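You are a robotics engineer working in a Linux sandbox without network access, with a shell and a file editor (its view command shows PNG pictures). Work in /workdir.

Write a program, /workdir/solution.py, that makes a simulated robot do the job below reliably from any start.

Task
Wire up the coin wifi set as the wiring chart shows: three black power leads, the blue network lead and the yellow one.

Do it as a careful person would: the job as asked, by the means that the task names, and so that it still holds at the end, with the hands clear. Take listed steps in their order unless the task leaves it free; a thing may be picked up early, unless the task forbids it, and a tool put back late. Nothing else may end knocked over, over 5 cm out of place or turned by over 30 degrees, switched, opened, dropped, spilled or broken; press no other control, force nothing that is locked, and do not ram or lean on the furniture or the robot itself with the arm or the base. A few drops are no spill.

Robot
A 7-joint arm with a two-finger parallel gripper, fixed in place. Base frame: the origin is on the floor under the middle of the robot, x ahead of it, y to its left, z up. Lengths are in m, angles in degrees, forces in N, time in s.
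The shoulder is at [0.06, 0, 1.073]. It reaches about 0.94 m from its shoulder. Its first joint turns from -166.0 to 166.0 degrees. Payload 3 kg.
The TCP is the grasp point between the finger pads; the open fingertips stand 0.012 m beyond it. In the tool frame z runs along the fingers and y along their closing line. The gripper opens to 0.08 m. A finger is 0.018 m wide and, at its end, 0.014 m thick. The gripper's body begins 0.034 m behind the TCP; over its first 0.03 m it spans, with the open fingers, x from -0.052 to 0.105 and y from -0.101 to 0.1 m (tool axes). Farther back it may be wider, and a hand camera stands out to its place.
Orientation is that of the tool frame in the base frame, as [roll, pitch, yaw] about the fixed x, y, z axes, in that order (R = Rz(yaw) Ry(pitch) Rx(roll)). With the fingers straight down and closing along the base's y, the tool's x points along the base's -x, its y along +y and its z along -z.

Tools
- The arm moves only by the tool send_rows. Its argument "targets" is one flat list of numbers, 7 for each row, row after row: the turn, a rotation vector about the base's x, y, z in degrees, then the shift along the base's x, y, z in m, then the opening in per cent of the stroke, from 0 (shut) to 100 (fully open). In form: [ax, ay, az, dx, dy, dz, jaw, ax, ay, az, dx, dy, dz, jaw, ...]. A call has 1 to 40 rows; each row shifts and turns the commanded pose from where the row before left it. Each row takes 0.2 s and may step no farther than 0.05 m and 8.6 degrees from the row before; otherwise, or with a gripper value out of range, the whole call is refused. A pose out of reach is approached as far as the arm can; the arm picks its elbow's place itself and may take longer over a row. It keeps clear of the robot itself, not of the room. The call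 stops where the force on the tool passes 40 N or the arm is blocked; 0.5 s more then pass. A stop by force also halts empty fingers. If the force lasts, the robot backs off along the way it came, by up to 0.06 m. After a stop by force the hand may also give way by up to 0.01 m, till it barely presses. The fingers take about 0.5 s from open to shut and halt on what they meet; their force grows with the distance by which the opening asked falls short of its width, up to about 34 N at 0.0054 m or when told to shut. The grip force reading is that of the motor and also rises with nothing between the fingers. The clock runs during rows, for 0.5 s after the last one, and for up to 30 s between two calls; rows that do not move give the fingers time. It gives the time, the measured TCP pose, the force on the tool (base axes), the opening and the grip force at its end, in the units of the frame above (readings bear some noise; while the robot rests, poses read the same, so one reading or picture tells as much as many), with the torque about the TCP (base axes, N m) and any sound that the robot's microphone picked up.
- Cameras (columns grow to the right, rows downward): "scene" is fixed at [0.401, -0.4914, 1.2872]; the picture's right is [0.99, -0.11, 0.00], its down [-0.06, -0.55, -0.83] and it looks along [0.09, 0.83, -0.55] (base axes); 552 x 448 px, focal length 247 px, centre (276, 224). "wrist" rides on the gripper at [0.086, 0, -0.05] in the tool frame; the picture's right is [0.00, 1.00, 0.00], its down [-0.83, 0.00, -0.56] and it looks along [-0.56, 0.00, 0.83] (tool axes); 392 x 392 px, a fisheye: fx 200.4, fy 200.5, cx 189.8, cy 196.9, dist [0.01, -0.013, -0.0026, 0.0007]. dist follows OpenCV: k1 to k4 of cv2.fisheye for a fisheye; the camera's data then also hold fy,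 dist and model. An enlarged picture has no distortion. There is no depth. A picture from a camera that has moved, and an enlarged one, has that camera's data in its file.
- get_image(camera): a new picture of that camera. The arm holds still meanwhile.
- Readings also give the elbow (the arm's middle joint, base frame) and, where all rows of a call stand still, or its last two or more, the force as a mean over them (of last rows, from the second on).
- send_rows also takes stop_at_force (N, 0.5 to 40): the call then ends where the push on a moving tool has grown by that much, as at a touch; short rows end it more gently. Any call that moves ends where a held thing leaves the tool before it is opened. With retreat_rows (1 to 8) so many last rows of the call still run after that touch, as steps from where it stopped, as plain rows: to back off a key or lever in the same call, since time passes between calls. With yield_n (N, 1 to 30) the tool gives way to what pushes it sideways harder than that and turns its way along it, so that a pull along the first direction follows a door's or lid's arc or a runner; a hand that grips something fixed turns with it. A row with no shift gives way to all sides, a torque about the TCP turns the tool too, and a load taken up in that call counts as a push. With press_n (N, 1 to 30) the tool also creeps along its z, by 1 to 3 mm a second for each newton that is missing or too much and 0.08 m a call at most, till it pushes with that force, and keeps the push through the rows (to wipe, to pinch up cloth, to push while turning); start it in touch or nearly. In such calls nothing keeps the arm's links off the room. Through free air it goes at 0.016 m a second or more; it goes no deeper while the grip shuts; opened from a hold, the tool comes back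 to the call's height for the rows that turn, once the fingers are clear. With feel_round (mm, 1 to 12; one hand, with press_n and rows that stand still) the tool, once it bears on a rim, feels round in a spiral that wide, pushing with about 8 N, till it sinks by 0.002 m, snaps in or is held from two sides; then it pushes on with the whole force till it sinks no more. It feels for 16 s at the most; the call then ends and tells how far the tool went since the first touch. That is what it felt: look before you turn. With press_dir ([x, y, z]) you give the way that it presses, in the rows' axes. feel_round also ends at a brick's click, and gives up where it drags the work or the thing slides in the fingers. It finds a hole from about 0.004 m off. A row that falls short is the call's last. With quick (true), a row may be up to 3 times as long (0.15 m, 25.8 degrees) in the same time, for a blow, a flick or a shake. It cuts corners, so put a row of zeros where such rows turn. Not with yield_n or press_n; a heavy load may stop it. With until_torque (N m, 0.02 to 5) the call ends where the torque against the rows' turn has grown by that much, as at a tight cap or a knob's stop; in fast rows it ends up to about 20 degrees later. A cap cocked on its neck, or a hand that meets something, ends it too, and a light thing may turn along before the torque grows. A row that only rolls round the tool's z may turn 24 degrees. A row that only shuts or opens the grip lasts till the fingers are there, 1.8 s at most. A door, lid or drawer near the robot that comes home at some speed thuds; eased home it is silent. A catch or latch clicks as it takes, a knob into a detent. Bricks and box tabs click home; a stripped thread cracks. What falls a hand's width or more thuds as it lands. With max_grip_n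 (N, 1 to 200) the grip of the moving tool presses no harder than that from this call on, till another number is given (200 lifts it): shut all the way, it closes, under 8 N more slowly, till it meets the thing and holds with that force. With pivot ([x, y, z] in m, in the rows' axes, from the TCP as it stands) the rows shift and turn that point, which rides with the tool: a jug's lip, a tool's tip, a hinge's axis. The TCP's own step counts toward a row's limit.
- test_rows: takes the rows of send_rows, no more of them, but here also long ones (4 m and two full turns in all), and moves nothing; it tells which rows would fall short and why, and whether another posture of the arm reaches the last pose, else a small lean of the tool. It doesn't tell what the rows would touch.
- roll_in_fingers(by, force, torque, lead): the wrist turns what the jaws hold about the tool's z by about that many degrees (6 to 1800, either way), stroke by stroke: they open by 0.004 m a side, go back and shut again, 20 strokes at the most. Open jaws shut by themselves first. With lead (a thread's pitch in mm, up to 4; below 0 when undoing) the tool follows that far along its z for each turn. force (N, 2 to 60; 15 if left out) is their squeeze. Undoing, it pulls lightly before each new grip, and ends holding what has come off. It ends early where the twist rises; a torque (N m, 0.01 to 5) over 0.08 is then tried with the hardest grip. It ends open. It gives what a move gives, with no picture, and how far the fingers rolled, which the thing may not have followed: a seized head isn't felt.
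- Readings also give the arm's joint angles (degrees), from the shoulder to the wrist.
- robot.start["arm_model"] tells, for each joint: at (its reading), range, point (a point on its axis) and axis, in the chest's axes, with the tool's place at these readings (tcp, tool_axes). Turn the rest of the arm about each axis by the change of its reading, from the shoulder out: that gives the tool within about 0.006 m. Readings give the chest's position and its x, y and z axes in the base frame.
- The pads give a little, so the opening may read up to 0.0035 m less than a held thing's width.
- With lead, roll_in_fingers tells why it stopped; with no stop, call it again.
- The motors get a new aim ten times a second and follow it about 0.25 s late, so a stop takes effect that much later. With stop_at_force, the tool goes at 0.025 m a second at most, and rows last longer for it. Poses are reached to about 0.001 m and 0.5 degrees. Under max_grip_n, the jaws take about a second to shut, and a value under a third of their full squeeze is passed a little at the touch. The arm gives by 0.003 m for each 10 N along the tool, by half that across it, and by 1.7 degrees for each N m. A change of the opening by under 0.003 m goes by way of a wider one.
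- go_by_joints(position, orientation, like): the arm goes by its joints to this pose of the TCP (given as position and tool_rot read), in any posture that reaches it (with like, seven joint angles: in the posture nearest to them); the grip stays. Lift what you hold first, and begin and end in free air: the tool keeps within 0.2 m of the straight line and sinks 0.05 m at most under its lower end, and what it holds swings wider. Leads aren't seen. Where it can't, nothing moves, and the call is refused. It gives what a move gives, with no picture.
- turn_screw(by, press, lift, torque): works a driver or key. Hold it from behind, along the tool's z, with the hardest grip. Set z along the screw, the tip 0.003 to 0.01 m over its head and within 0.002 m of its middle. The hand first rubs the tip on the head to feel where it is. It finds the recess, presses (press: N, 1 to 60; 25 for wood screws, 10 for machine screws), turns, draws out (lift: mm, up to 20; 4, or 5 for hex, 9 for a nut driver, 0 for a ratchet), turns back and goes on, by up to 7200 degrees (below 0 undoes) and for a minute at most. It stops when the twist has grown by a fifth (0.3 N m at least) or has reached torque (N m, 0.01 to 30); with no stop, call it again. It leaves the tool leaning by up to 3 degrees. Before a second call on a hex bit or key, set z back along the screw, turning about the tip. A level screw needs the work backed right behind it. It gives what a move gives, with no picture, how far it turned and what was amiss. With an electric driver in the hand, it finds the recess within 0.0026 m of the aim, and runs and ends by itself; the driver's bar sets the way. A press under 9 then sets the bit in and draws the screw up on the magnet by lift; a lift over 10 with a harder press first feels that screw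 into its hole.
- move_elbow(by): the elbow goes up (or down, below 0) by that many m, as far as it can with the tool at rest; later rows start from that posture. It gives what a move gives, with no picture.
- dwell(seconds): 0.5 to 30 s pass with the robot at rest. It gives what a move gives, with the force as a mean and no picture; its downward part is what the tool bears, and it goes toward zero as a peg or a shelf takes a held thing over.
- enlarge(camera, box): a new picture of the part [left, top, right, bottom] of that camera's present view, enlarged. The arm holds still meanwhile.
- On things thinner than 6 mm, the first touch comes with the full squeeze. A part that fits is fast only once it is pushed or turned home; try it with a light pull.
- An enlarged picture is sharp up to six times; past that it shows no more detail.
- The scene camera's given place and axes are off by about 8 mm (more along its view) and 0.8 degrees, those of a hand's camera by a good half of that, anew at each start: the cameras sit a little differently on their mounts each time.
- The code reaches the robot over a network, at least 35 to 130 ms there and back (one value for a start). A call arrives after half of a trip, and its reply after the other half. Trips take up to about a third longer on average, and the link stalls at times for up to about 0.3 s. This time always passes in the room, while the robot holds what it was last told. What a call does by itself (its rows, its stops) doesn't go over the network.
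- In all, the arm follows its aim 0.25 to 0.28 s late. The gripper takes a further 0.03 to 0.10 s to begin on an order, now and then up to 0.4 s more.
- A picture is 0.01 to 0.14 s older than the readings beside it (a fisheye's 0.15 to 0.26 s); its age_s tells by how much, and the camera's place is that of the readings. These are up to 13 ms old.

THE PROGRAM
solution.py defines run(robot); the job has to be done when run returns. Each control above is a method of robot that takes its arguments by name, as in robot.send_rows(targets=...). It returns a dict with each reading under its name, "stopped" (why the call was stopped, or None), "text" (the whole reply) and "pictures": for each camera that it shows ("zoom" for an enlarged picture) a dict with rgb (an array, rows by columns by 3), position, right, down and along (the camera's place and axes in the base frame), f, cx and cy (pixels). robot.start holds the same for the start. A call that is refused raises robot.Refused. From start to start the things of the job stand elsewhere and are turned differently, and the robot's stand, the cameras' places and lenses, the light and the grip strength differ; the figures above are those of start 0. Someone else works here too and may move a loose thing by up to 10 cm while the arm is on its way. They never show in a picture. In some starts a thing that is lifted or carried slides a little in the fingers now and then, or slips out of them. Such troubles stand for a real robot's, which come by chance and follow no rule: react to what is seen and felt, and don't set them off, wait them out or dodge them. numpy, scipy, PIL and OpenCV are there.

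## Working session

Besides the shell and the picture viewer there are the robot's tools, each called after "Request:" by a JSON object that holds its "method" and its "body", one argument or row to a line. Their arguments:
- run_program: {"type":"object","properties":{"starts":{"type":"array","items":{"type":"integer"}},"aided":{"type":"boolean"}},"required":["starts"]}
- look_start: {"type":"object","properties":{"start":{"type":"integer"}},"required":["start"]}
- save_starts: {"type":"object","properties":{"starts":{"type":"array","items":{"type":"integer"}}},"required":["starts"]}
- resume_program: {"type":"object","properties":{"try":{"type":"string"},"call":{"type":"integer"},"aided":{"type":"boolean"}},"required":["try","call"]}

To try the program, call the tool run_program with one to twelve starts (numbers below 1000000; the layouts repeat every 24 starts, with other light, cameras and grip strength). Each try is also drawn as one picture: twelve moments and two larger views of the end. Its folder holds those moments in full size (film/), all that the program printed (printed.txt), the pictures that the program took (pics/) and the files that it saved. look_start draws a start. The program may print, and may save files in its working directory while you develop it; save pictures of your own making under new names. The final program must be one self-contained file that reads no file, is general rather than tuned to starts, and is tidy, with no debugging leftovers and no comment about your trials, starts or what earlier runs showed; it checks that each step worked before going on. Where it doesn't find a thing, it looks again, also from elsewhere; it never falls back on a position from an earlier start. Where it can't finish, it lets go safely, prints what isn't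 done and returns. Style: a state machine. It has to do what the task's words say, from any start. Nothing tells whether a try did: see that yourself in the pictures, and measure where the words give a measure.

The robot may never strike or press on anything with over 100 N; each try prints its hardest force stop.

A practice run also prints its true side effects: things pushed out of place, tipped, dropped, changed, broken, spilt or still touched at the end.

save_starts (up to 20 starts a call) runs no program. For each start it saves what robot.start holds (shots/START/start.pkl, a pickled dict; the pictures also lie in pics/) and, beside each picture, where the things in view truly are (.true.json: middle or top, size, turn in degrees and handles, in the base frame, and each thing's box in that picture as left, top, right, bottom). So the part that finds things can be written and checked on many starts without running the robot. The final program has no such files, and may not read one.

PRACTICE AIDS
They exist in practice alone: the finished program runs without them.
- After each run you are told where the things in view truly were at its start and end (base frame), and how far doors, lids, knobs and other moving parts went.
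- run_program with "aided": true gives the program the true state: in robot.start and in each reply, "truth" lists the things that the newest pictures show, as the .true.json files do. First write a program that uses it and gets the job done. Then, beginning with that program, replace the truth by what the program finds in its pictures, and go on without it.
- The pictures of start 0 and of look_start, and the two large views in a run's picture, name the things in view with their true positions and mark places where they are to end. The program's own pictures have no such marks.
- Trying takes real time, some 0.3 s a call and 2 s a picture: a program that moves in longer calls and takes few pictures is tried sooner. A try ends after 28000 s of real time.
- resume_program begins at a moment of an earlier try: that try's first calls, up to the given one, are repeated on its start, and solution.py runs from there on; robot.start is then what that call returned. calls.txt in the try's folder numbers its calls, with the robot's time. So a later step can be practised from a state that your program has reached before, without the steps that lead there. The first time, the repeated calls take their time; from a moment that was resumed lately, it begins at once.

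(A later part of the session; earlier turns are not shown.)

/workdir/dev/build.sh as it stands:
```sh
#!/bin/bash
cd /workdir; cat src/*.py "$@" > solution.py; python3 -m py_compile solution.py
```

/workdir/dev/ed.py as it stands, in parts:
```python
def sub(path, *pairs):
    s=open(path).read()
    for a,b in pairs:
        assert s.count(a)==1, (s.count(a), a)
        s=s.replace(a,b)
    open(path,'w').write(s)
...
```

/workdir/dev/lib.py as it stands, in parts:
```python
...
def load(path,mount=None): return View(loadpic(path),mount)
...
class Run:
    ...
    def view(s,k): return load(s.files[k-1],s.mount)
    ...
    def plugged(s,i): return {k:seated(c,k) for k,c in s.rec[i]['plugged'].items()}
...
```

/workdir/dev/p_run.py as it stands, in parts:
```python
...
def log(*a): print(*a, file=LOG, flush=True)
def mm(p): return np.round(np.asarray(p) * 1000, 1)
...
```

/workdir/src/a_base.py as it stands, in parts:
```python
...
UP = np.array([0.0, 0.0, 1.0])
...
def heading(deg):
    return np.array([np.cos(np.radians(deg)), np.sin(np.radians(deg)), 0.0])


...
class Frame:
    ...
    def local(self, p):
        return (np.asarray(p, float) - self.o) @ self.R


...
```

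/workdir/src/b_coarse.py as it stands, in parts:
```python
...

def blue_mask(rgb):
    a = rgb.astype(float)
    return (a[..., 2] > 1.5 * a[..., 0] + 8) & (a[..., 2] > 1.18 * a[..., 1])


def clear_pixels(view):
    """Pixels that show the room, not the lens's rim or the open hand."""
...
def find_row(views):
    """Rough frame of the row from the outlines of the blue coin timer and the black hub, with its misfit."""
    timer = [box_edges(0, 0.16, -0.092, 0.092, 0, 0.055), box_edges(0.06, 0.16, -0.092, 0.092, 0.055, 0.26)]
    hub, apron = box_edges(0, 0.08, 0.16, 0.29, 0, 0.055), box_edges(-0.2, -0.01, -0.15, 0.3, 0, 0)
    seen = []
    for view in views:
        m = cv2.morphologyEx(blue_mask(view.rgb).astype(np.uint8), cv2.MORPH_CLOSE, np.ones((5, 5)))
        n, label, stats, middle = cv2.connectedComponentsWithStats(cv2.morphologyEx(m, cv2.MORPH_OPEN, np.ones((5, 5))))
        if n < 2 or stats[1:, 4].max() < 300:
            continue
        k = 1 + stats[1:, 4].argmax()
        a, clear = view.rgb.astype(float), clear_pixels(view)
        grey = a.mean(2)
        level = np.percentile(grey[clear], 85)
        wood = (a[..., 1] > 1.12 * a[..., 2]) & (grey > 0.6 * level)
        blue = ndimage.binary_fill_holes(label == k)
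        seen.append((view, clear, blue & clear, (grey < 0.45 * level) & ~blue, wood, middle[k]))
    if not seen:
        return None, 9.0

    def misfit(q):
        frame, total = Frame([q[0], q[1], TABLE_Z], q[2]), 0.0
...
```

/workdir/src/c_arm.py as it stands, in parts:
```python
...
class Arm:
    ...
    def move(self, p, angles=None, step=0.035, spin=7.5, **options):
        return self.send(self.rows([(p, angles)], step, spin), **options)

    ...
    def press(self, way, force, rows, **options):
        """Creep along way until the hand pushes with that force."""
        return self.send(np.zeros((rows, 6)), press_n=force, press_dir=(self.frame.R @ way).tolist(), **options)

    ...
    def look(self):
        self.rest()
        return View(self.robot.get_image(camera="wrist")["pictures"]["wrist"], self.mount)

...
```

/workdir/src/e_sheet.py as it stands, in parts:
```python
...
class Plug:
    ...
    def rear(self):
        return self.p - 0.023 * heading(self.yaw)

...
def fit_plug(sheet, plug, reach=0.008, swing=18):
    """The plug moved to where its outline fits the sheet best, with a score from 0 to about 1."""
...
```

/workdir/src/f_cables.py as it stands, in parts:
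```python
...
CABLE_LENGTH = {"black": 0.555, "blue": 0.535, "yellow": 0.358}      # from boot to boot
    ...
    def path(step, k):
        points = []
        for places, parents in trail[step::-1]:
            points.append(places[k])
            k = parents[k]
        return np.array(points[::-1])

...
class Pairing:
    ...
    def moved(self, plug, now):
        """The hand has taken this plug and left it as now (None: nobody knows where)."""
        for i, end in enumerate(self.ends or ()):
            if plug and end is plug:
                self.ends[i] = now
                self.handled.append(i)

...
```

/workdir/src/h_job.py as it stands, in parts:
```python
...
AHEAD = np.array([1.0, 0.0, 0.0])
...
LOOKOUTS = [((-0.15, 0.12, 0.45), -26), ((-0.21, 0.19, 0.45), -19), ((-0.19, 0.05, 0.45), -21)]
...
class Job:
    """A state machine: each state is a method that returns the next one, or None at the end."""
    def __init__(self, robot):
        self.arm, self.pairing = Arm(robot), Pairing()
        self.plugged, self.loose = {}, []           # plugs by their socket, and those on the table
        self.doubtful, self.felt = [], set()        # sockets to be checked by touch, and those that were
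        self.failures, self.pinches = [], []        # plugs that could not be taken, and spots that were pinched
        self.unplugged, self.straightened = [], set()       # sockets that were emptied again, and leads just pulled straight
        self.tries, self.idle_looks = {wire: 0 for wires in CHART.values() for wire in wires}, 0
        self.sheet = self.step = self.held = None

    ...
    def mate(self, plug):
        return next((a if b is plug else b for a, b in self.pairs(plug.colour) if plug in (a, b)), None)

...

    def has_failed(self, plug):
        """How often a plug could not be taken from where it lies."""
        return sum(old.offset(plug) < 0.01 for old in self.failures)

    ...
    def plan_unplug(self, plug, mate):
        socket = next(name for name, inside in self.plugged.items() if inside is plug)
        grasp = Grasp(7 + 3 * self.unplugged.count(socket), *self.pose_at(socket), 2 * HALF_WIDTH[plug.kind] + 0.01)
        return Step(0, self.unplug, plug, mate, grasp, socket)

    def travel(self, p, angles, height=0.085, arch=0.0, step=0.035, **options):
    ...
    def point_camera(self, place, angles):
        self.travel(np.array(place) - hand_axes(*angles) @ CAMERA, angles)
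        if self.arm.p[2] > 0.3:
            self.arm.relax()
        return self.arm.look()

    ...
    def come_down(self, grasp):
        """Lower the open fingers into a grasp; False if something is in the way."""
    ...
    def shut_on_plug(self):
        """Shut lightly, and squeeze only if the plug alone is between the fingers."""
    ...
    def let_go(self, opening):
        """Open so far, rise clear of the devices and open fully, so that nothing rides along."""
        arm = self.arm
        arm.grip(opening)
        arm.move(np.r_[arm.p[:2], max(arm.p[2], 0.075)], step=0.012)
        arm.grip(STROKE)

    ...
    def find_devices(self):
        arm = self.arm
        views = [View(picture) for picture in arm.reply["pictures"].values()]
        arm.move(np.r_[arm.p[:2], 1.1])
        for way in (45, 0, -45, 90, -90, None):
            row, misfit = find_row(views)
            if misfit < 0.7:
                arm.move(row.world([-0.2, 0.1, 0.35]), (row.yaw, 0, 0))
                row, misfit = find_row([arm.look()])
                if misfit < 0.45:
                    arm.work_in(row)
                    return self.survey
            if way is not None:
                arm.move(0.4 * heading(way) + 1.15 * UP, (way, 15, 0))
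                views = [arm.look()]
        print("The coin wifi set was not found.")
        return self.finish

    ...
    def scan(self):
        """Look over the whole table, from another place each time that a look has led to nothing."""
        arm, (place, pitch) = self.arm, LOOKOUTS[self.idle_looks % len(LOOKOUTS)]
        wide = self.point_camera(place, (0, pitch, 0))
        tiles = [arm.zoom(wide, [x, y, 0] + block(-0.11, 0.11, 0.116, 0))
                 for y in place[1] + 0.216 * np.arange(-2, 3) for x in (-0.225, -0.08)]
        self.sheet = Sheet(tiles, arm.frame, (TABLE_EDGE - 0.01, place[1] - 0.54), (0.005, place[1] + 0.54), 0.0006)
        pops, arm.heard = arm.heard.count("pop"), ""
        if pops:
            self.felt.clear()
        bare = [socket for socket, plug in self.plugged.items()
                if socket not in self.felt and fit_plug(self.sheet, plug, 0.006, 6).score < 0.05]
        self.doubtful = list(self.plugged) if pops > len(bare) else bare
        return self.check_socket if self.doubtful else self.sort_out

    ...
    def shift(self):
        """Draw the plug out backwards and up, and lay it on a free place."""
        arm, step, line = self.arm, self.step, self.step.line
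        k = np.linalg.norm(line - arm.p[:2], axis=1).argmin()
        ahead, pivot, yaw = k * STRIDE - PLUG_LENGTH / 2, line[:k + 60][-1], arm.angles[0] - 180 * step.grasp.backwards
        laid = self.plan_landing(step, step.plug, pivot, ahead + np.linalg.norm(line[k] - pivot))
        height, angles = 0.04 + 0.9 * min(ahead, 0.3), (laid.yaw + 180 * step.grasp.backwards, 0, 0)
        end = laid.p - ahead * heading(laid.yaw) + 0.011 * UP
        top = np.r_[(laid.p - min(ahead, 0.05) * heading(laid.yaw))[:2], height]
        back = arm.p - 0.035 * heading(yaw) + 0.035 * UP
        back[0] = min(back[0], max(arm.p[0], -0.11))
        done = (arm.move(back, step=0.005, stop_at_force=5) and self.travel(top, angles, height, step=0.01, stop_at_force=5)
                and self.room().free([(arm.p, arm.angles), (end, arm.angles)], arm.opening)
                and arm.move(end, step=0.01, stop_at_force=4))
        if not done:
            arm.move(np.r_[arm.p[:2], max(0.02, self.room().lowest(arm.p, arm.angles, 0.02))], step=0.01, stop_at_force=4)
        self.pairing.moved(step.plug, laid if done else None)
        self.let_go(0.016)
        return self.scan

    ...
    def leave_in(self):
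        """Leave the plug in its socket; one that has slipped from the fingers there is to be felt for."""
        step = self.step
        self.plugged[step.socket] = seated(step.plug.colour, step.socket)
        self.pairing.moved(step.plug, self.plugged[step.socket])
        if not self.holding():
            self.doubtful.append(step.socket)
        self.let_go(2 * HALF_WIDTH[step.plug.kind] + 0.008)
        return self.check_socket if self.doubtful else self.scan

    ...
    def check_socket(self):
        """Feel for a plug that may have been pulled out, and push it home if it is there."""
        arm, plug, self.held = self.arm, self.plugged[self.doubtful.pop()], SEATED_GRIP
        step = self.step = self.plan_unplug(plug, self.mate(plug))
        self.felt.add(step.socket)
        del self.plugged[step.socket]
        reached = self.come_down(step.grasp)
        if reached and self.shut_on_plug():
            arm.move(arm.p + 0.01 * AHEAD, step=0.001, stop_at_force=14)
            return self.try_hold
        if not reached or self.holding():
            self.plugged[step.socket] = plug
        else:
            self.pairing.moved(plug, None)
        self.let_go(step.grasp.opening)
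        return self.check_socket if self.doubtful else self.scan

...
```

```bash
cd /workdir && cat src/f_cables.py src/g_plan.py
```

```text
# ---------------------------------------------------------------- following cables

CABLE_LENGTH = {"black": 0.555, "blue": 0.535, "yellow": 0.358}      # from boot to boot
PLUG_LENGTH = 0.048
STRIDE = 0.003


def cable_costs(sheet, colour, plugs):
    """What it costs to follow a cable across each spot: nothing on it, a little where it may be hidden."""
    own = cv2.GaussianBlur(sheet.ink[colour], (0, 0), 0.001 / sheet.res)
    cover = np.max([ink for name, ink in sheet.ink.items() if name != colour], axis=0)
    bodies = np.zeros(sheet.shape, np.float32)
    for plug in plugs:
        for part in plug.parts()[:2]:
            k = (sheet.flat(part) - sheet.lo) / sheet.res
            cv2.fillConvexPoly(bodies, cv2.convexHull(np.round(k[:, ::-1]).astype(np.int32)), 1)
    cover = cv2.dilate(np.maximum(cover, bodies), np.ones((3, 3)))
    return np.minimum(3 * ramp(own * (1 - bodies), 0.8, 0.0) ** 2, 3 - 2.4 * cover)


def follow(sheet, costs, colour, plug, others):
    """Follow the cable from a plug along all its likely ways.

    Gives the best (cost, path) to each of the other plugs, the (cost, path) of ways that leave the picture,
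    and the path as far as the cable shows clearly.
    """
    turns = np.radians([-28, -16, -8, -3, 0, 3, 8, 16, 28])
    bend = 1.5 * abs(turns) + 7 * turns ** 2
    mouths = np.array([sheet.flat(other.rear()) for other in others]).reshape(-1, 2)
    inward = np.radians([other.yaw for other in others])
    xy = sheet.flat(plug.rear()) + np.array([[0, 0], [1, 0], [-1, 0], [0, 1], [0, -1]]) * 0.0015
    way, cost = np.full(5, np.radians(plug.yaw + 180)), np.zeros(5)
    trail, joins, exits, clearest = [], {}, {}, (np.inf,)

    def path(step, k):
        points = []
        for places, parents in trail[step::-1]:
            points.append(places[k])
            k = parents[k]
        return np.array(points[::-1])

    for step in range(int(1.2 * CABLE_LENGTH[colour] / STRIDE)):
        parent = np.repeat(np.arange(len(way)), len(turns))
        way, cost = (way[:, None] + turns).ravel(), (cost[:, None] + bend).ravel()
        xy = xy[parent] + STRIDE * np.c_[np.cos(way), np.sin(way)]
        k = tuple(np.clip(np.round((xy - sheet.lo) / sheet.res).astype(int), 0, np.array(sheet.shape) - 1).T)
        cost = cost + costs[k]
        order = np.argsort(cost)
        order = order[cost[order] < cost.min() + 14]
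        cells = np.floor(np.c_[xy / 0.0012, way % (2 * np.pi) / 0.14])[order] @ [1e7, 1e3, 1]
        keep = order[np.sort(np.unique(cells, return_index=True)[1])][:900]
        gone = (sheet.seen[k] == 0)[keep] | (xy[keep] < sheet.lo).any(1) | (xy[keep] > sheet.place(sheet.shape)).any(1)
        xy, way, cost = xy[keep], way[keep], cost[keep]
        trail.append((xy, parent[keep]))
        if step * STRIDE < CABLE_LENGTH[colour]:
            clearest = min(clearest, (cost[0] - 0.4 * step, step, 0))
        for i in np.flatnonzero(gone)[:20]:
            spot = tuple(np.round(xy[i] / 0.01))
            if cost[i] < exits.get(spot, (np.inf,))[0]:
                exits[spot] = cost[i], step, i
        miss = np.linalg.norm(xy[:, None] - mouths, axis=2)
        total = cost[:, None] + (miss / 0.003) ** 2 + 14 * (1 - np.cos(way[:, None] - inward))
        total += min((((step + 1) * STRIDE - CABLE_LENGTH[colour]) / 0.014) ** 2, 12)
        for j, i in enumerate(total.argmin(0)):
            if miss[i, j] < 0.006 and total[i, j] < joins.get(j, (np.inf,))[0]:
                joins[j] = total[i, j], step, i
        cost = np.where(gone, np.inf, cost)
        if cost.min() > 90:
            break
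    return ({j: (c, path(step, i)) for j, (c, step, i) in joins.items()},
            [(c, path(step, i)) for c, step, i in sorted(exits.values())[:6]], path(*clearest[1:]))


def course(sheet, plug, mate, plugs):
    """Points along a lead from a plug's tip on. Where that plug wasn't found, the lead is followed from its mate."""
    start = plug or mate
    joins, _, path = follow(sheet, cable_costs(sheet, start.colour, plugs), start.colour, start, [mate] if plug and mate else [])
    if joins and joins[0][0] < 45:
        path = joins[0][1]
    elif plug and len(path) > 7:
        ways = unit(path[3:] - path[:-3])
        path = path[:3 + np.r_[(ways[3:] * ways[:-3]).sum(1) < 0.78, True].argmax()]
    if plug:
        way, unseen = heading(plug.yaw)[:2], 0.0
    else:
        path = path[::-1]
        way, unseen = unit(path[0] - path[:6][-1]), CABLE_LENGTH[mate.colour] - len(path) * STRIDE
    return np.vstack([path[0] + np.arange(PLUG_LENGTH + unseen, 0, -STRIDE)[:, None] * way, path])


def link_costs(sheet, ends, plugs):
    """For each two black plugs, how unlikely it looks that one cable joins them."""
    costs, links = cable_costs(sheet, "black", plugs), np.full((6, 6), 32.0)
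    traced = [follow(sheet, costs, "black", end, ends) for end in ends]
    for i, j in itertools.combinations(range(len(ends)), 2):
        ways = [50.0] + [traced[a][0][b][0] for a, b in ((i, j), (j, i)) if b in traced[a][0]]
        for (cost_a, a), (cost_b, b) in itertools.product(traced[i][1], traced[j][1]):
            apart = np.linalg.norm(a[-1] - b[-1])
            if apart > 0.003 and (len(a) + len(b)) * STRIDE + apart < CABLE_LENGTH["black"] + 0.02:
                ways.append(cost_a + cost_b + 14 + 20 * apart)
        links[i, j] = links[j, i] = min(ways)
    return links


class Pairing:
    """Which of the six black plugs share a lead, judged from the cables and from how the plugs have moved."""

    ORDERS = np.array(list(itertools.permutations(range(6))))
    WAYS = np.array([m for m in ORDERS if (m[m] == range(6)).all() and (m != range(6)).all()])

    def __init__(self):
        self.ends, self.handled, self.cost = None, [], np.zeros(len(self.WAYS))

    def moved(self, plug, now):
        """The hand has taken this plug and left it as now (None: nobody knows where)."""
        for i, end in enumerate(self.ends or ()):
            if plug and end is plug:
                self.ends[i] = now
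                self.handled.append(i)

    def update(self, sheet, plugs):
        """Match the plugs with those of the last look; where that leaves a doubt, follow the cables."""
        found = [plug for plug in plugs if plug.colour == "black"]
        ends = (found + [None] * 6)[:6]

        def apart(old, new):
            return np.array([[a.offset(b) if a and b else np.nan for b in new] for a in old])

        if self.ends is None:
            beside = np.nan_to_num(np.clip((apart(ends, ends) - 0.05) / 0.015, 0, 5), nan=3)
            cost = beside[range(6), self.WAYS].sum(1) / 2
        else:
            lost, fixed = np.moveaxis([[(bool(a) != bool(b), a in plugs and a is not b) for b in ends] for a in self.ends], 2, 0)
            to_lose = np.array([[min(end.p[0] - TABLE_EDGE, 0.15) if end and end.p[0] < -0.2 else 0.15] for end in self.ends])
            surprise = np.log1p((np.nan_to_num(apart(self.ends, ends)) + to_lose.clip(0.01) * lost) / 0.003) + 10 * fixed
            cost = np.full(len(self.WAYS), np.inf)
            same = (self.WAYS[:, self.ORDERS][:, None] == self.ORDERS[:, self.WAYS].swapaxes(0, 1)).all(3)
            for k, way in enumerate(self.WAYS):
                move = surprise * np.where(np.isin(way, self.handled), 2.4, 3.8)[:, None]     # a handled plug drags its mate
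                total = self.cost[k] + move[range(6), self.ORDERS].sum(1)
                cost = np.minimum(cost, np.where(same[:, k], total, np.inf).min(1))
        if np.sort(cost)[1] < cost.min() + 12:
            seen = link_costs(sheet, found, plugs)[range(6), self.WAYS].sum(1) / 2
            cost = cost + 0.5 * np.maximum(seen - seen.min() - 3, 0)
        self.ends, self.handled, self.cost = ends, [], np.minimum(cost - cost.min(), 25)

    def pairs(self):
        return [(self.ends[i], self.ends[j]) for i, j in enumerate(self.WAYS[self.cost.argmin()]) if i < j]


# ---------------------------------------------------------------- room for the hand

# What stands on the table, as x0, x1, y0, y1 and height in the row frame.
FIXTURES = np.array([
    [0.0, 0.10, 0.355, 0.485, 0.0555], [0.065, 0.10, 0.355, 0.485, 0.18],        # modem and its rods
    [0.0, 0.09, 0.145, 0.305, 0.0555],                                           # hub
    [0.0, 0.17, -0.095, 0.095, 0.0555], [0.06, 0.17, -0.095, 0.095, 0.28],       # timer and its tower
    [0.0, 0.10, -0.265, -0.145, 0.0555], [0.04, 0.09, -0.235, -0.175, 0.28],     # aerial and its mast
    [0.11, 0.50, -0.50, 0.80, 0.30],                                             # chart
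])


def box_skin(x0, x1, y0, y1, z0, z1, step=0.012):
    ticks = [np.linspace(a, b, 2 + int((b - a) / step)) for a, b in ((x0, x1), (y0, y1), (z0, z1))]
    points = np.stack(np.meshgrid(*ticks), -1).reshape(-1, 3)
    return points[((points == points.min(0)) | (points == points.max(0))).any(1)]


HAND = np.vstack([box_skin(-0.022, 0.022, -0.101, 0.101, -0.05, -0.034),
                  box_skin(-0.033, 0.033, -0.101, 0.101, -0.10, -0.05, 0.02),
                  box_skin(-0.052, -0.03, -0.04, 0.04, -0.11, -0.052, 0.02),
                  box_skin(0.03, 0.108, -0.03, 0.03, -0.11, -0.041, 0.02),
                  box_skin(-0.05, 0.05, -0.05, 0.05, -0.30, -0.10, 0.03)])
TIP_Z = 0.0122      # the fingertips in the tool frame


def fingertips(inner, outer):
    """Points on the ends of both fingers, from inner to outer away from the hand's middle."""
    x, y = np.meshgrid(np.linspace(-0.009, 0.009, 10), np.linspace(inner, outer, 2 + int((outer - inner) / 0.0015)))
    return np.vstack([np.c_[x.ravel(), side * y.ravel(), np.full(x.size, TIP_Z)] for side in (-1, 1)])


class Room:
    """How low the hand may go over the devices and the plugs in them."""

    def __init__(self, plugged):
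        plugs = [[-0.040, 0, plug.p[1] - 0.007, plug.p[1] + 0.007, SOCKET_Z + 0.007] for plug in plugged]
        self.plugged = list(plugged)
        self.boxes = np.vstack([FIXTURES, *plugs]) + [-0.003, 0.003, -0.003, 0.003, 0.001]

    def lowest(self, xy, angles, opening):
        """The least height of the TCP at xy."""
        y = opening / 2 + np.array([[0, 0.007, 0.014], [0, 0.012, 0.024]])
        fingers = [[x, side * b, z] for x in (-0.0095, 0, 0.0095) for side in (-1, 1)
                   for z, row in zip((TIP_Z, -0.012), y) for b in row]
        points = np.vstack([HAND, fingers]) @ hand_axes(*angles).T + [xy[0], xy[1], 0]
        floor = -points[:len(HAND), 2].min() + 0.015
        x, y, z = points[points[:, 0] > -0.045].T[..., None]
        x0, x1, y0, y1, top = self.boxes.T
        return np.max((top - z) * ((x > x0) & (x < x1) & (y > y0) & (y < y1)), initial=floor)

    def free(self, stops, opening):
        """Whether the straight ways between the stops keep clear."""
        for (p, a), (q, b) in zip(stops, stops[1:]):
            n = int(max(np.linalg.norm((q - p)[:2]) / 0.008, abs(b - a).max() / 4))
            for t in np.linspace(0, 1, n + 2)[1:-1] if n else ():
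                at = p + t * (q - p)
                if at[2] < self.lowest(at, a + t * (b - a), opening) + 0.006:
                    return False
        return True

    def route(self, start, goal, opening, height, arch):
        """Stops from start to goal: straight if that is clear, else by way of the open table."""
        (p, a), (q, b) = ((np.array(place, float), np.array(angles, float)) for place, angles in (start, goal))
        for x, z in itertools.product((1.0, -0.09, -0.14), (height, 0.11, 0.2)):
            over_p, over_q = (np.r_[s[:2], max(s[2], z)] for s in (p, q))
            out_p, out_q = (np.r_[min(s[0], x), s[1:]] for s in (over_p, over_q))
            rise = min(0.35 * np.linalg.norm(out_q - out_p), arch) * UP
            bow = [(out_p + t * (out_q - out_p) + rise, a + t * (b - a)) for t in (0.25, 0.75) if arch]
            stops = [(p, a), (over_p, a), (out_p, a), *bow, (out_q, b), (over_q, b), (q, b)]
            if self.free(stops, opening):
                break
        return [s for before, s in zip(stops, stops[1:]) if not all(map(np.allclose, before, s))] or [(q, b)]


# ---------------------------------------------------------------- choosing a grasp

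DEEPEST = {"power": 0.0118, "net": 0.0140}      # how far past the TCP a plug's middle may lie and still hold
WEDGE_COST = {"power": 8.0, "net": 1.5}         # for a cable between a finger and the plug
REMEDY_COST = 4.2                               # a grasp more doubtful than this is worse than clearing the way first
PINCH_COST = {"power": REMEDY_COST, "net": 7.5}     # a network plug that dangles may land on its side
GRIP_BACK = 0.002                               # the TCP goes this far behind the plug's middle


def relief(sheet, target, plugs):
    """Heights of what lies on the table round the target."""
    def paint(layer, xy, value):
        k = np.round((xy - sheet.lo) / sheet.res).astype(np.int32)
        cv2.fillConvexPoly(layer, cv2.convexHull(k[:, ::-1].copy()), value)

    known, tall, disc = np.zeros(sheet.shape, np.uint8), np.zeros(sheet.shape, np.float32), sheet.disc
    for plug in plugs:
        for part in plug.parts():
            paint(known, sheet.flat(part), 1)
            if plug is not target and plug.p[2] < 0.015:
                paint(tall, part[:, :2], float(part[:, 2].max()))
    rest = (sheet.thing > 0.6) & (cv2.dilate(known, disc(0.003)) == 0)
    cables = cv2.morphologyEx(rest.view(np.uint8), cv2.MORPH_OPEN, disc(0.002))
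    blots = ndimage.label(cables & (cv2.dilate(sheet.ink["blue"], disc(0.001)) < 0.4))[0]
    cables &= np.isin(blots, np.r_[0, blots[sheet.by_blue < 0.5]])
    heaps = cv2.morphologyEx(cables, cv2.MORPH_OPEN, disc(0.011))
    return cv2.dilate(np.maximum(tall, 0.0042 * cables + 0.007 * heaps).astype(np.float32), disc(0.002))


def highest(sheet, heights, xy, points):
    """The least height of the TCP at xy that keeps these points of the fingers off the things below."""
    return float((sheet.at(heights, (xy[:2] + points[:, :2])[None])[0].clip(0.0012) + 0.0002 - points[:, 2]).max())


def occupied(sheet, heights, xy, points):
    return sheet.at(heights, (xy[:2] + points[:, :2])[None]).max() > 0.003


def lies_across(sheet, heights, plug, start, end):
    """Whether a cable comes up from both sides to this stretch of the plug's axis."""
    u, v = np.meshgrid(np.arange(start, end, 0.001), HALF_WIDTH[plug.kind] + np.array([0.002, 0.0035]))
    sides = (plug.p[:2] + np.dstack([u, side * v]) @ turn(UP, plug.yaw)[:2, :2].T for side in (-1, 1))
    return all(sheet.at(heights, side).max() > 0.003 for side in sides)


def lies_on(sheet, plug):
    """Whether a cable of another colour runs over the plug's body."""
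    u, v = np.meshgrid(np.linspace(-0.011, 0.011, 23), np.linspace(-1, 1, 11) * (HALF_WIDTH[plug.kind] - 0.0015))
    top = sheet.flat(plug.p + np.dstack([u, v, 0 * u + 0.005]) @ turn(UP, plug.yaw).T)
    return sum((sheet.at(ink, top) > 0.6).mean() for colour, ink in sheet.ink.items() if colour != plug.colour) > 0.04


class Grasp:
    """A pose at which the fingers shut; the cost tells how doubtful that is, and top how high up they would still hold."""

    def __init__(self, cost, p, angles, opening, backwards=False, top=0.0):
        self.cost, self.p, self.angles, self.opening = cost, p, np.array(angles, float), opening
        self.backwards, self.top = backwards, max(top, p[2] + 0.0018)


def plan_grasp(sheet, heights, room, arm, plug, pitch):
    """The safest grasp of a plug with the hand leaning back so far, or None."""
    half, best = HALF_WIDTH[plug.kind], None
    rolls = (0, 4, -4, 8, -8, 12, -12) + ((17, -17) if plug.kind == "net" else ())
    covered = lies_on(sheet, plug) or lies_across(sheet, heights, plug, -0.012, 0.024)
    for flip, roll, play, shift in itertools.product((0,) if pitch else (0, 180), rolls, (0.004, 0.0025), (0, 0.003, -0.004)):
        cost = 8 * covered + flip / 45 + abs(roll) / 6 + 0.7 * (play < 0.003) + 60 * abs(shift)
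        cost += arm.strain(plug.p, plug.yaw + flip)
        if best and cost >= best.cost:
            continue
        angles, opening = (plug.yaw + flip, pitch, roll), 2 * (half + play)
        R = hand_axes(*angles)
        p = plug.p + (shift - GRIP_BACK) * heading(plug.yaw) - 0.010 * R[:, 2]
        tips, top = fingertips(opening / 2, opening / 2 + 0.0135) @ R.T, plug.p[2] - DEEPEST[plug.kind] * R[2, 2]
        z = highest(sheet, heights, p, tips)
        if z <= top:
            z = max(z, room.lowest(p, angles, opening))
        if z <= top and arm.reaches(np.r_[p[:2], z], angles):
            cost += 400 * (z - 0.0135) + 1.0 * occupied(sheet, heights, p, tips)
            cost += WEDGE_COST[plug.kind] * occupied(sheet, heights, p, fingertips(half + 0.002, opening / 2) @ R.T)
            if not best or cost < best.cost:
                best = Grasp(cost, np.r_[p[:2], z], angles, opening, flip > 0, top - 0.0005)
    return best


def pinch_at(sheet, heights, room, arm, colour, xy, yaw):
    """A grasp of the cable at xy, where it runs along yaw towards its plug; None if the fingers have no room."""
    along = xy + np.linspace(-0.009, 0.009, 7)[:, None] * heading(yaw)[:2]
    if sheet.at(sheet.ink[colour], along[None]).min() < 0.5 or xy[0] < TABLE_EDGE + 0.012:
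        return None
    if any(np.linalg.norm(xy - plug.rear()[:2] + [0.02, 0]) < 0.03 for plug in room.plugged):
        return None
    if occupied(sheet, heights, xy, fingertips(0.006, 0.022) @ hand_axes(yaw).T):
        return None
    flips = [flip for flip in (0, 180) if room.lowest(xy, (yaw + flip, 0, 0), 0.014) < TIP_Z]
    if not flips or not arm.reaches(np.r_[xy, TIP_Z], (yaw, 0, 0)):
        return None
    flip = min(flips, key=lambda flip: abs(wrap(yaw + flip - arm.wrist_middle(xy))))
    return Grasp(PINCH_COST[KIND[colour]], np.r_[xy, TIP_Z + 0.0006], (yaw + flip, 0, 0), 0.014, backwards=flip > 0)


def fit_cable(sheet, colour, xy, yaw):
    """The nearest place and yaw at which a cable runs through about xy."""
    along = np.linspace(-0.012, 0.012, 13)[:, None, None] * [1, 0] + np.linspace(-0.002, 0.002, 5)[:, None] * [0, 1]
    guesses = [(xy + side * heading(yaw + 90)[:2], yaw + swing)
               for side in np.arange(-0.01, 0.0101, 0.0005) for swing in range(-21, 22, 3)]
    fit = np.array([sheet.at(sheet.ink[colour], p + along @ turn(UP, a)[:2, :2].T).mean() for p, a in guesses])
    best = np.average([np.r_[p, a] for p, a in guesses], axis=0, weights=np.maximum(fit - fit.max() + 0.03, 0))
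    return best[:2], best[2]


# ---------------------------------------------------------------- where leads come to lie

class Leg:
    """Half of a lead, which lies folded in the middle, as it will run from a socket; the pull is how far the fold moves."""

    def __init__(self, ends, socket):
        self.fold, self.stub = fold(ends), stub(socket)
        self.pull = max(np.linalg.norm(self.fold - self.stub) - CABLE_LENGTH[ends[0].colour] / 2 + 0.045, 0)
        self.line = np.vstack([np.linspace(self.stub + [0.06, 0], self.stub, 8),
                               np.linspace(self.stub, self.fold + self.pull * unit(self.stub - self.fold), 30)])

    def covers(self, plug, cable=0.0):
        """From 0 to 1: how surely the leg comes to lie on a plug, or on that much of its cable."""
        return ramp(cKDTree(self.line).query(plug.axis(cable, 0)[:, :2])[0].min(), 0.045, 0.015)

    def swing(self, plug):
        return abs(wrap(bearing(plug.p[:2] - self.fold) - bearing(self.stub - self.fold)))


def stub(socket):
    """Where the cable from a socket comes down to the table."""
    return np.array([-0.08, SOCKETS[socket][1]])


def fold(ends):
    """About where a lead doubles back, going by its loose plugs."""
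    return np.mean([(plug.rear() - (CABLE_LENGTH[plug.colour] / 2 - 0.017) * heading(plug.yaw))[:2] for plug in ends], axis=0)


def plan_landing(sheet, heights, plug, pivot, radius, margin, tethers, others, shunned):
    """The plug as it would lie on a free place nearby, its cable swung about the pivot and kept off the other plugs.

    The margin is kept from the table's edge, and each tether is a point with the plug's least and greatest distance from it.
    The score is the lower, the more awkward the place.
    """
    x, y = np.meshgrid(np.arange(-0.27, -0.105, 0.01), np.arange(-0.31, 0.58, 0.01))
    spots = np.c_[x.ravel(), y.ravel()]

    def distance(p):
        return np.linalg.norm(spots - p[:2], axis=1)

    body = spots + np.linspace(-0.025, 0.025, 5)[:, None, None] * unit(spots - pivot)
    space = cv2.distanceTransform(((heights < 0.001) & (sheet.seen > 0)).view(np.uint8), cv2.DIST_L2, 3) * sheet.res
    cost = 100 * np.maximum(0.035 - sheet.at(space, body).min(0), 0)
    cost += 50 * np.maximum(np.maximum(spots[:, 0] + 0.13, TABLE_EDGE + margin - spots[:, 0]), 0)
    cost += 3 * distance(plug.p) + 100 * np.maximum(0.04 - distance(plug.p), 0) + 12 * abs(distance(pivot) - radius)
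    cost += 3 * (1 - unit(spots - pivot) @ unit(plug.p[:2] - pivot)) * (1 if plug.kind == "net" else 0.4)
    for point, least, most in tethers:
        cost += 100 * abs(distance(point) - distance(point).clip(least, most))
    for other in others:
        cost += 1.5 * ramp(np.linalg.norm(np.linspace(pivot, spots, 20) - other.p[:2], axis=2).min(0), 0.035, 0.015)
    if len(shunned):
        cost += 2 * ramp(cKDTree(shunned).query(spots)[0], 0.06, 0.02)
    spot = spots[cost.argmin()]
    return Plug(plug.colour, np.r_[spot, PLUG_Z], bearing(spot - pivot), -cost.min())
```

```bash
cd /workdir && cat dev/ed.py && cat > /tmp/e1.py <<'E'
exec(open('/workdir/dev/ed.py').read())
sub('src/b_coarse.py',
('''def blue_mask(rgb):
    a = rgb.astype(float)
    return (a[..., 2] > 1.5 * a[..., 0] + 8) & (a[..., 2] > 1.18 * a[..., 1])
''','''HAND_TINT = np.array([1.04, 1.0, 0.87])     # of the hand's body, as its own camera shows it at the picture's foot


def balanced(view):
    """A wide picture's colours, with the hand camera's cast taken out."""
    a = view.rgb.astype(float)
    if view.k is None:
        return a
    body = a[350:375, 150:240].mean((0, 1)) + 1
    return a * HAND_TINT * body[1] / body
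'''),
('''        m = cv2.morphologyEx(blue_mask(view.rgb).astype(np.uint8), cv2.MORPH_CLOSE, np.ones((5, 5)))
''','''        a, clear = balanced(view), clear_pixels(view)
        m = (a[..., 2] > 1.5 * a[..., 0] + 8) & (a[..., 2] > 1.18 * a[..., 1])
        m = cv2.morphologyEx(m.astype(np.uint8), cv2.MORPH_CLOSE, np.ones((5, 5)))
'''),
('''        k = 1 + stats[1:, 4].argmax()
        a, clear = view.rgb.astype(float), clear_pixels(view)
        grey = a.mean(2)
''','''        k, grey = 1 + stats[1:, 4].argmax(), a.mean(2)
'''))
sub('src/h_job.py',
('for way in (45, 0, -45, 90, -90, None):','for way in (45, 0, -45, 20, 80, None):'),
('''        self.doubtful, self.felt = [], set()        # sockets to be checked by touch, and those that were
''','''        self.doubtful, self.felt = [], []           # sockets to be checked by touch, and those that were
        self.depths = {}                            # where each socket's plug showed right after it was pushed home
'''),
('''        bare = [socket for socket, plug in self.plugged.items()
                if socket not in self.felt and fit_plug(self.sheet, plug, 0.006, 6).score < 0.05]
        self.doubtful = list(self.plugged) if pops > len(bare) else bare
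''','''        drawn = list(filter(self.looks_drawn, self.plugged))
        self.doubtful = list(self.plugged) if pops > len(drawn) else drawn
'''),
('''    def has_failed(self, plug):
''','''    def looks_drawn(self, socket):
        """Whether the plug is gone from the socket, or has crept out of it a little."""
        seen = fit_plug(self.sheet, self.plugged[socket], 0.006, 6)
        crept = not self.idle_looks and seen.p[0] < self.depths.setdefault(socket, seen.p[0]) - 0.0016
        return crept and self.felt.count(socket) < 3 or seen.score < 0.05 and socket not in self.felt

    def has_failed(self, plug):
'''),
('self.felt.add(step.socket)','self.felt.append(step.socket)'),
('''            arm.move(arm.p + 0.01 * AHEAD, step=0.001, stop_at_force=14)
            return self.try_hold
        if not reached''','''            if step.socket not in self.depths:
                return self.insert
            arm.press(AHEAD, 18, 10, feel_round=4)
            return self.try_hold
        if not reached'''),
('''        self.pairing.moved(step.plug, self.plugged[step.socket])
''','''        self.pairing.moved(step.plug, self.plugged[step.socket])
        self.depths.pop(step.socket, None)
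'''),
('''        height, angles = 0.04 + 0.9 * min(ahead, 0.3), (laid.yaw + 180 * step.grasp.backwards, 0, 0)
        end = laid.p - ahead * heading(laid.yaw) + 0.011 * UP
        top = np.r_[(laid.p - min(ahead, 0.05) * heading(laid.yaw))[:2], height]
''','''        angles, end = (laid.yaw + 180 * step.grasp.backwards, 0, 0), laid.p - ahead * heading(laid.yaw) + 0.011 * UP
        top = np.r_[(laid.p - min(ahead, 0.05) * heading(laid.yaw))[:2], 0.04 + 0.9 * min(ahead, 0.3)]
        if step.mate in self.plugged.values():
            held, leash = step.mate.rear(), CABLE_LENGTH[step.plug.colour] - ahead - 0.02
            top, end = (held + (p - held) * min(leash / np.linalg.norm(p - held), 1) for p in (top, end))
'''),
('self.travel(top, angles, height, step=0.01, stop_at_force=5)','self.travel(top, angles, top[2], step=0.01, stop_at_force=5)'))
E
python3 /tmp/e1.py; cat > dev/t55.py <<'E'
exec(open('/workdir/dev/lib.py').read())
d='/workdir/runs/035_start57/pics/'
for f in sorted(glob.glob(d+'*.png')):
    v=load(f); row,m=find_row([v]); print(os.path.basename(f), round(m,2), row and (row.o,row.yaw))
for d in sorted(glob.glob('/workdir/runs/035_start*')):
    if '57' in d: continue
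    r=Run(os.path.basename(d)); row,m=find_row([load(r.files[0])]); print(d[-7:],round(m,2),r.row.local(row.o),row.yaw-r.row.yaw)
E
python3 dev/t55.py; ls dev/p_*; cat dev/p_x17.py
```

```text
def sub(path, *pairs):
    s=open(path).read()
    for a,b in pairs:
        assert s.count(a)==1, (s.count(a), a)
        s=s.replace(a,b)
    open(path,'w').write(s)
def between(path, a, b, new):
    s=open(path).read(); i=s.index(a); j=s.index(b,i+1) if b else len(s)
    open(path,'w').write(s[:i]+new+s[j:])
000_scene.png 0.36 (array([0.4721, 0.4847, 0.74  ]), 46.46176971921223)
000_wrist.png 0.58 (array([0.5077, 0.4449, 0.74  ]), 49.50855481178127)
005_wrist.png 0.37 (array([0.487 , 0.4536, 0.74  ]), 46.23162669789838)
008_wrist.png 0.64 (array([0.4839, 0.4583, 0.74  ]), 46.94534982769342)
012_wrist.png 0.62 (array([0.4441, 0.4764, 0.74  ]), 66.08208128048852)
015_wrist.png 9.0 None
019_wrist.png 0.83 (array([0.4841, 0.4558, 0.74  ]), 45.29583715397361)
022_wrist.png 0.83 (array([0.4849, 0.4574, 0.74  ]), 44.47197766466478)
start48 0.28 [ 0.0125  0.0011 -0.0005] 0.6186935466030192
start49 0.22 [ 0.0057  0.0012 -0.0008] 0.845407833036596
start50 0.27 [ 0.0018 -0.0006 -0.0003] 0.6347028720874093
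start51 0.25 [ 0.0086 -0.0033 -0.0006] -0.15895905580055825
start52 0.23 [ 0.0013 -0.0047 -0.0007] -0.4617557060758841
start53 0.28 [ 0.0135 -0.0001 -0.0006] 0.6775949880847421
start54 0.23 [ 0.0076 -0.0034 -0.0008] 0.7988321405856524
start55 0.25 [ 0.0198 -0.003  -0.0007] 0.39354151843201635
start56 0.27 [-0.0025 -0.0061 -0.0005] 0.12772674261739947
start58 0.26 [ 0.0007 -0.0066 -0.0006] -0.15172436445214288
start59 0.3 [ 0.0065 -0.0028 -0.0005] 0.6138819377299427
dev/p_cal.py
dev/p_run.py
dev/p_survey.py
dev/p_x1.py
dev/p_x10.py
dev/p_x11.py
dev/p_x12.py
dev/p_x13.py
dev/p_x14.py
dev/p_x15.py
dev/p_x16.py
dev/p_x17.py
dev/p_x2.py
dev/p_x3.py
dev/p_x4.py
dev/p_x5.py
dev/p_x6.py
dev/p_x7.py
dev/p_x8.py
dev/p_x9.py

_insert = Job.insert; KINKS = [0]; TILT = [90]
def insert(job):
    arm, step = job.arm, job.step
    if step.mate in job.plugged.values() and TILT[0] > 78 and not step.droop and step.plug.kind == 'power' and KINKS[0] < 9:
        KINKS[0] += 1
        arm.move(np.r_[-0.06, arm.p[1:]], step=0.01)
        job.travel(np.r_[-0.17, step.mate.p[1], 0.3], (0, 0, 0))
        arm.move(np.r_[arm.p[:2], 0.5], (0, -25, 0))
        arm.move(np.r_[arm.p[:2], 0.63], step=.005, stop_at_force=1.5); log('KINK', mm(arm.p), arm.force)
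        arm.move(np.r_[-0.2, arm.p[1] - 0.15, 0.2], (0, 0, 0))
        return job.lay_down
    if len(job.plugged) == 3: job.tries = {w: TRIES for w in job.tries}
    return _insert(job)
Job.insert = insert
```

```bash
cd /workdir && cat > dev/p_x18.py <<'E'

_finish = Job.finish; DONE = []
def depths(job, tag):
    arm = job.arm; arm.look(); T = [t for t in arm.robot.truth if 'plug' in t['name']]; f = arm.frame
    log(tag, {s: float(mm(min((f.local(t['centre']) for t in T), key=lambda c: np.linalg.norm(c - p.p))[0])) for s, p in job.plugged.items()})
def finish(job):
    arm = job.arm
    if DONE or len(job.plugged) < 10: depths(job, 'END'); return _finish(job)
    DONE.append(1); depths(job, 'BEFORE')
    for (s, plug), d in zip(list(job.plugged.items()), (2, 3, 4, 5, 6, 3, 4, 5, 2.5, 0)):
        step = job.step = job.plan_unplug(plug, None)
        if not d: job.depths[s] += 0.005; continue
        if job.come_down(step.grasp) and job.shut_on_plug():
            x = arm.p[0]
            for k in range(12):
                if x - arm.p[0] > d / 1000 - .0004: break
                arm.move(arm.p - 0.0015 * AHEAD); log('   pull', s, mm(x - arm.p[0]), arm.force, arm.reply.get('heard'))
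        job.let_go(step.grasp.opening)
    job.point_camera(LOOKOUTS[0][0], (0, LOOKOUTS[0][1], 0)); depths(job, 'PULLED'); job.idle_looks = 0
    return job.scan
Job.finish = finish
E
dev/build.sh dev/p_run.py dev/p_x18.py
```

```text
(no output)
```

Request:
{"method": "run_program", "body": {
  "starts": [57,50],
  "aided": true
}}

```text
start 57: the program ran to its end; ended at 588 s after 443 calls; force stops 0; side effects: none; picture: runs/043_start57/film.png
truly, at the start (base frame, m): power lead middle [0.161, 0.632, 0.742]; power plug middle [0.279, 0.521, 0.746], turned -126.0 degrees; power plug middle [0.302, 0.553, 0.746], turned -127.0 degrees; power lead middle [0.383, 0.203, 0.742]; power plug middle [0.299, 0.341, 0.746], turned 25.0 degrees; power plug middle [0.335, 0.357, 0.746], turned 25.0 degrees; power lead middle [0.108, 0.498, 0.742]; power plug middle [0.193, 0.36, 0.746], turned -141.0 degrees; power plug middle [0.224, 0.385, 0.746], turned -141.0 degrees; blue network lead middle [0.255, 0.587, 0.744]; blue network plug middle [0.286, 0.437, 0.746], turned -162.0 degrees; blue network plug middle [0.324, 0.45, 0.746], turned -162.0 degrees; yellow network lead middle [0.475, 0.313, 0.743]; yellow network plug middle [0.397, 0.396, 0.746], turned 33.0 degrees; yellow network plug middle [0.431, 0.418, 0.746], turned 33.0 degrees
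truly, at the end (base frame, m): power lead middle [0.161, 0.632, 0.742]; power plug middle [0.279, 0.521, 0.746], turned -126.0 degrees; power plug middle [0.302, 0.553, 0.746], turned -127.0 degrees; power lead middle [0.233, 0.429, 0.747]; power plug middle [0.188, 0.558, 0.746], turned -24.0 degrees; power plug middle [0.087, 0.485, 0.748], turned 91.0 degrees; power lead middle [0.265, 0.462, 0.752]; power plug middle [0.273, 0.641, 0.766], turned -45.0 degrees; power plug middle [0.394, 0.285, 0.746], turned 53.0 degrees; blue network lead middle [0.255, 0.587, 0.744]; blue network plug middle [0.286, 0.437, 0.746], turned -162.0 degrees; blue network plug middle [0.324, 0.45, 0.746], turned -162.0 degrees; yellow network lead middle [0.475, 0.313, 0.743]; yellow network plug middle [0.397, 0.396, 0.746], turned 33.0 degrees; yellow network plug middle [0.431, 0.418, 0.746], turned 33.0 degrees
STUCK
plugged 1 tries [3, 0, 4, 0, 0]

start 50: the program ran to its end; ended at 1284 s after 1024 calls; force stops 0; side effects: none; picture: runs/043_start50/film.png
truly, at the start (base frame, m): power lead middle [0.319, 0.554, 0.742]; power plug middle [0.442, 0.45, 0.746], turned -123.0 degrees; power plug middle [0.464, 0.483, 0.746], turned -123.0 degrees; power lead middle [0.448, 0.164, 0.739]; power plug middle [0.384, 0.312, 0.746], turned 15.0 degrees; power plug middle [0.423, 0.323, 0.746], turned 15.0 degrees; power lead middle [0.1, 0.545, 0.742]; power plug middle [0.214, 0.427, 0.746], turned -129.0 degrees; power plug middle [0.232, 0.459, 0.746], turned -123.0 degrees; blue network lead middle [0.122, 0.579, 0.744]; blue network plug middle [0.26, 0.501, 0.746], turned -118.0 degrees; blue network plug middle [0.275, 0.538, 0.746], turned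 -112.0 degrees; yellow network lead middle [0.389, 0.318, 0.743]; yellow network plug middle [0.346, 0.423, 0.746], turned 12.0 degrees; yellow network plug middle [0.385, 0.432, 0.746], turned 12.0 degrees
truly, at the end (base frame, m): power lead middle [0.365, 0.477, 0.748]; power plug middle [0.531, 0.453, 0.766], turned -45.0 degrees; power plug middle [0.377, 0.602, 0.766], turned -43.0 degrees; power lead middle [0.512, 0.348, 0.756]; power plug middle [0.415, 0.57, 0.766], turned 135.0 degrees; power plug middle [0.738, 0.246, 0.765], turned -47.0 degrees; power lead middle [0.249, 0.531, 0.75]; power plug middle [0.449, 0.535, 0.766], turned -48.0 degrees; power plug middle [0.255, 0.729, 0.766], turned -45.0 degrees; blue network lead middle [0.356, 0.46, 0.754]; blue network plug middle [0.573, 0.412, 0.766], turned -48.0 degrees; blue network plug middle [0.299, 0.687, 0.766], turned -42.0 degrees; yellow network lead middle [0.588, 0.261, 0.752]; yellow network plug middle [0.7, 0.287, 0.767], turned 134.0 degrees; yellow network plug middle [0.617, 0.37, 0.766], turned -45.0 degrees
plugged 10 tries [8, 2, 2, 2, 2]
```

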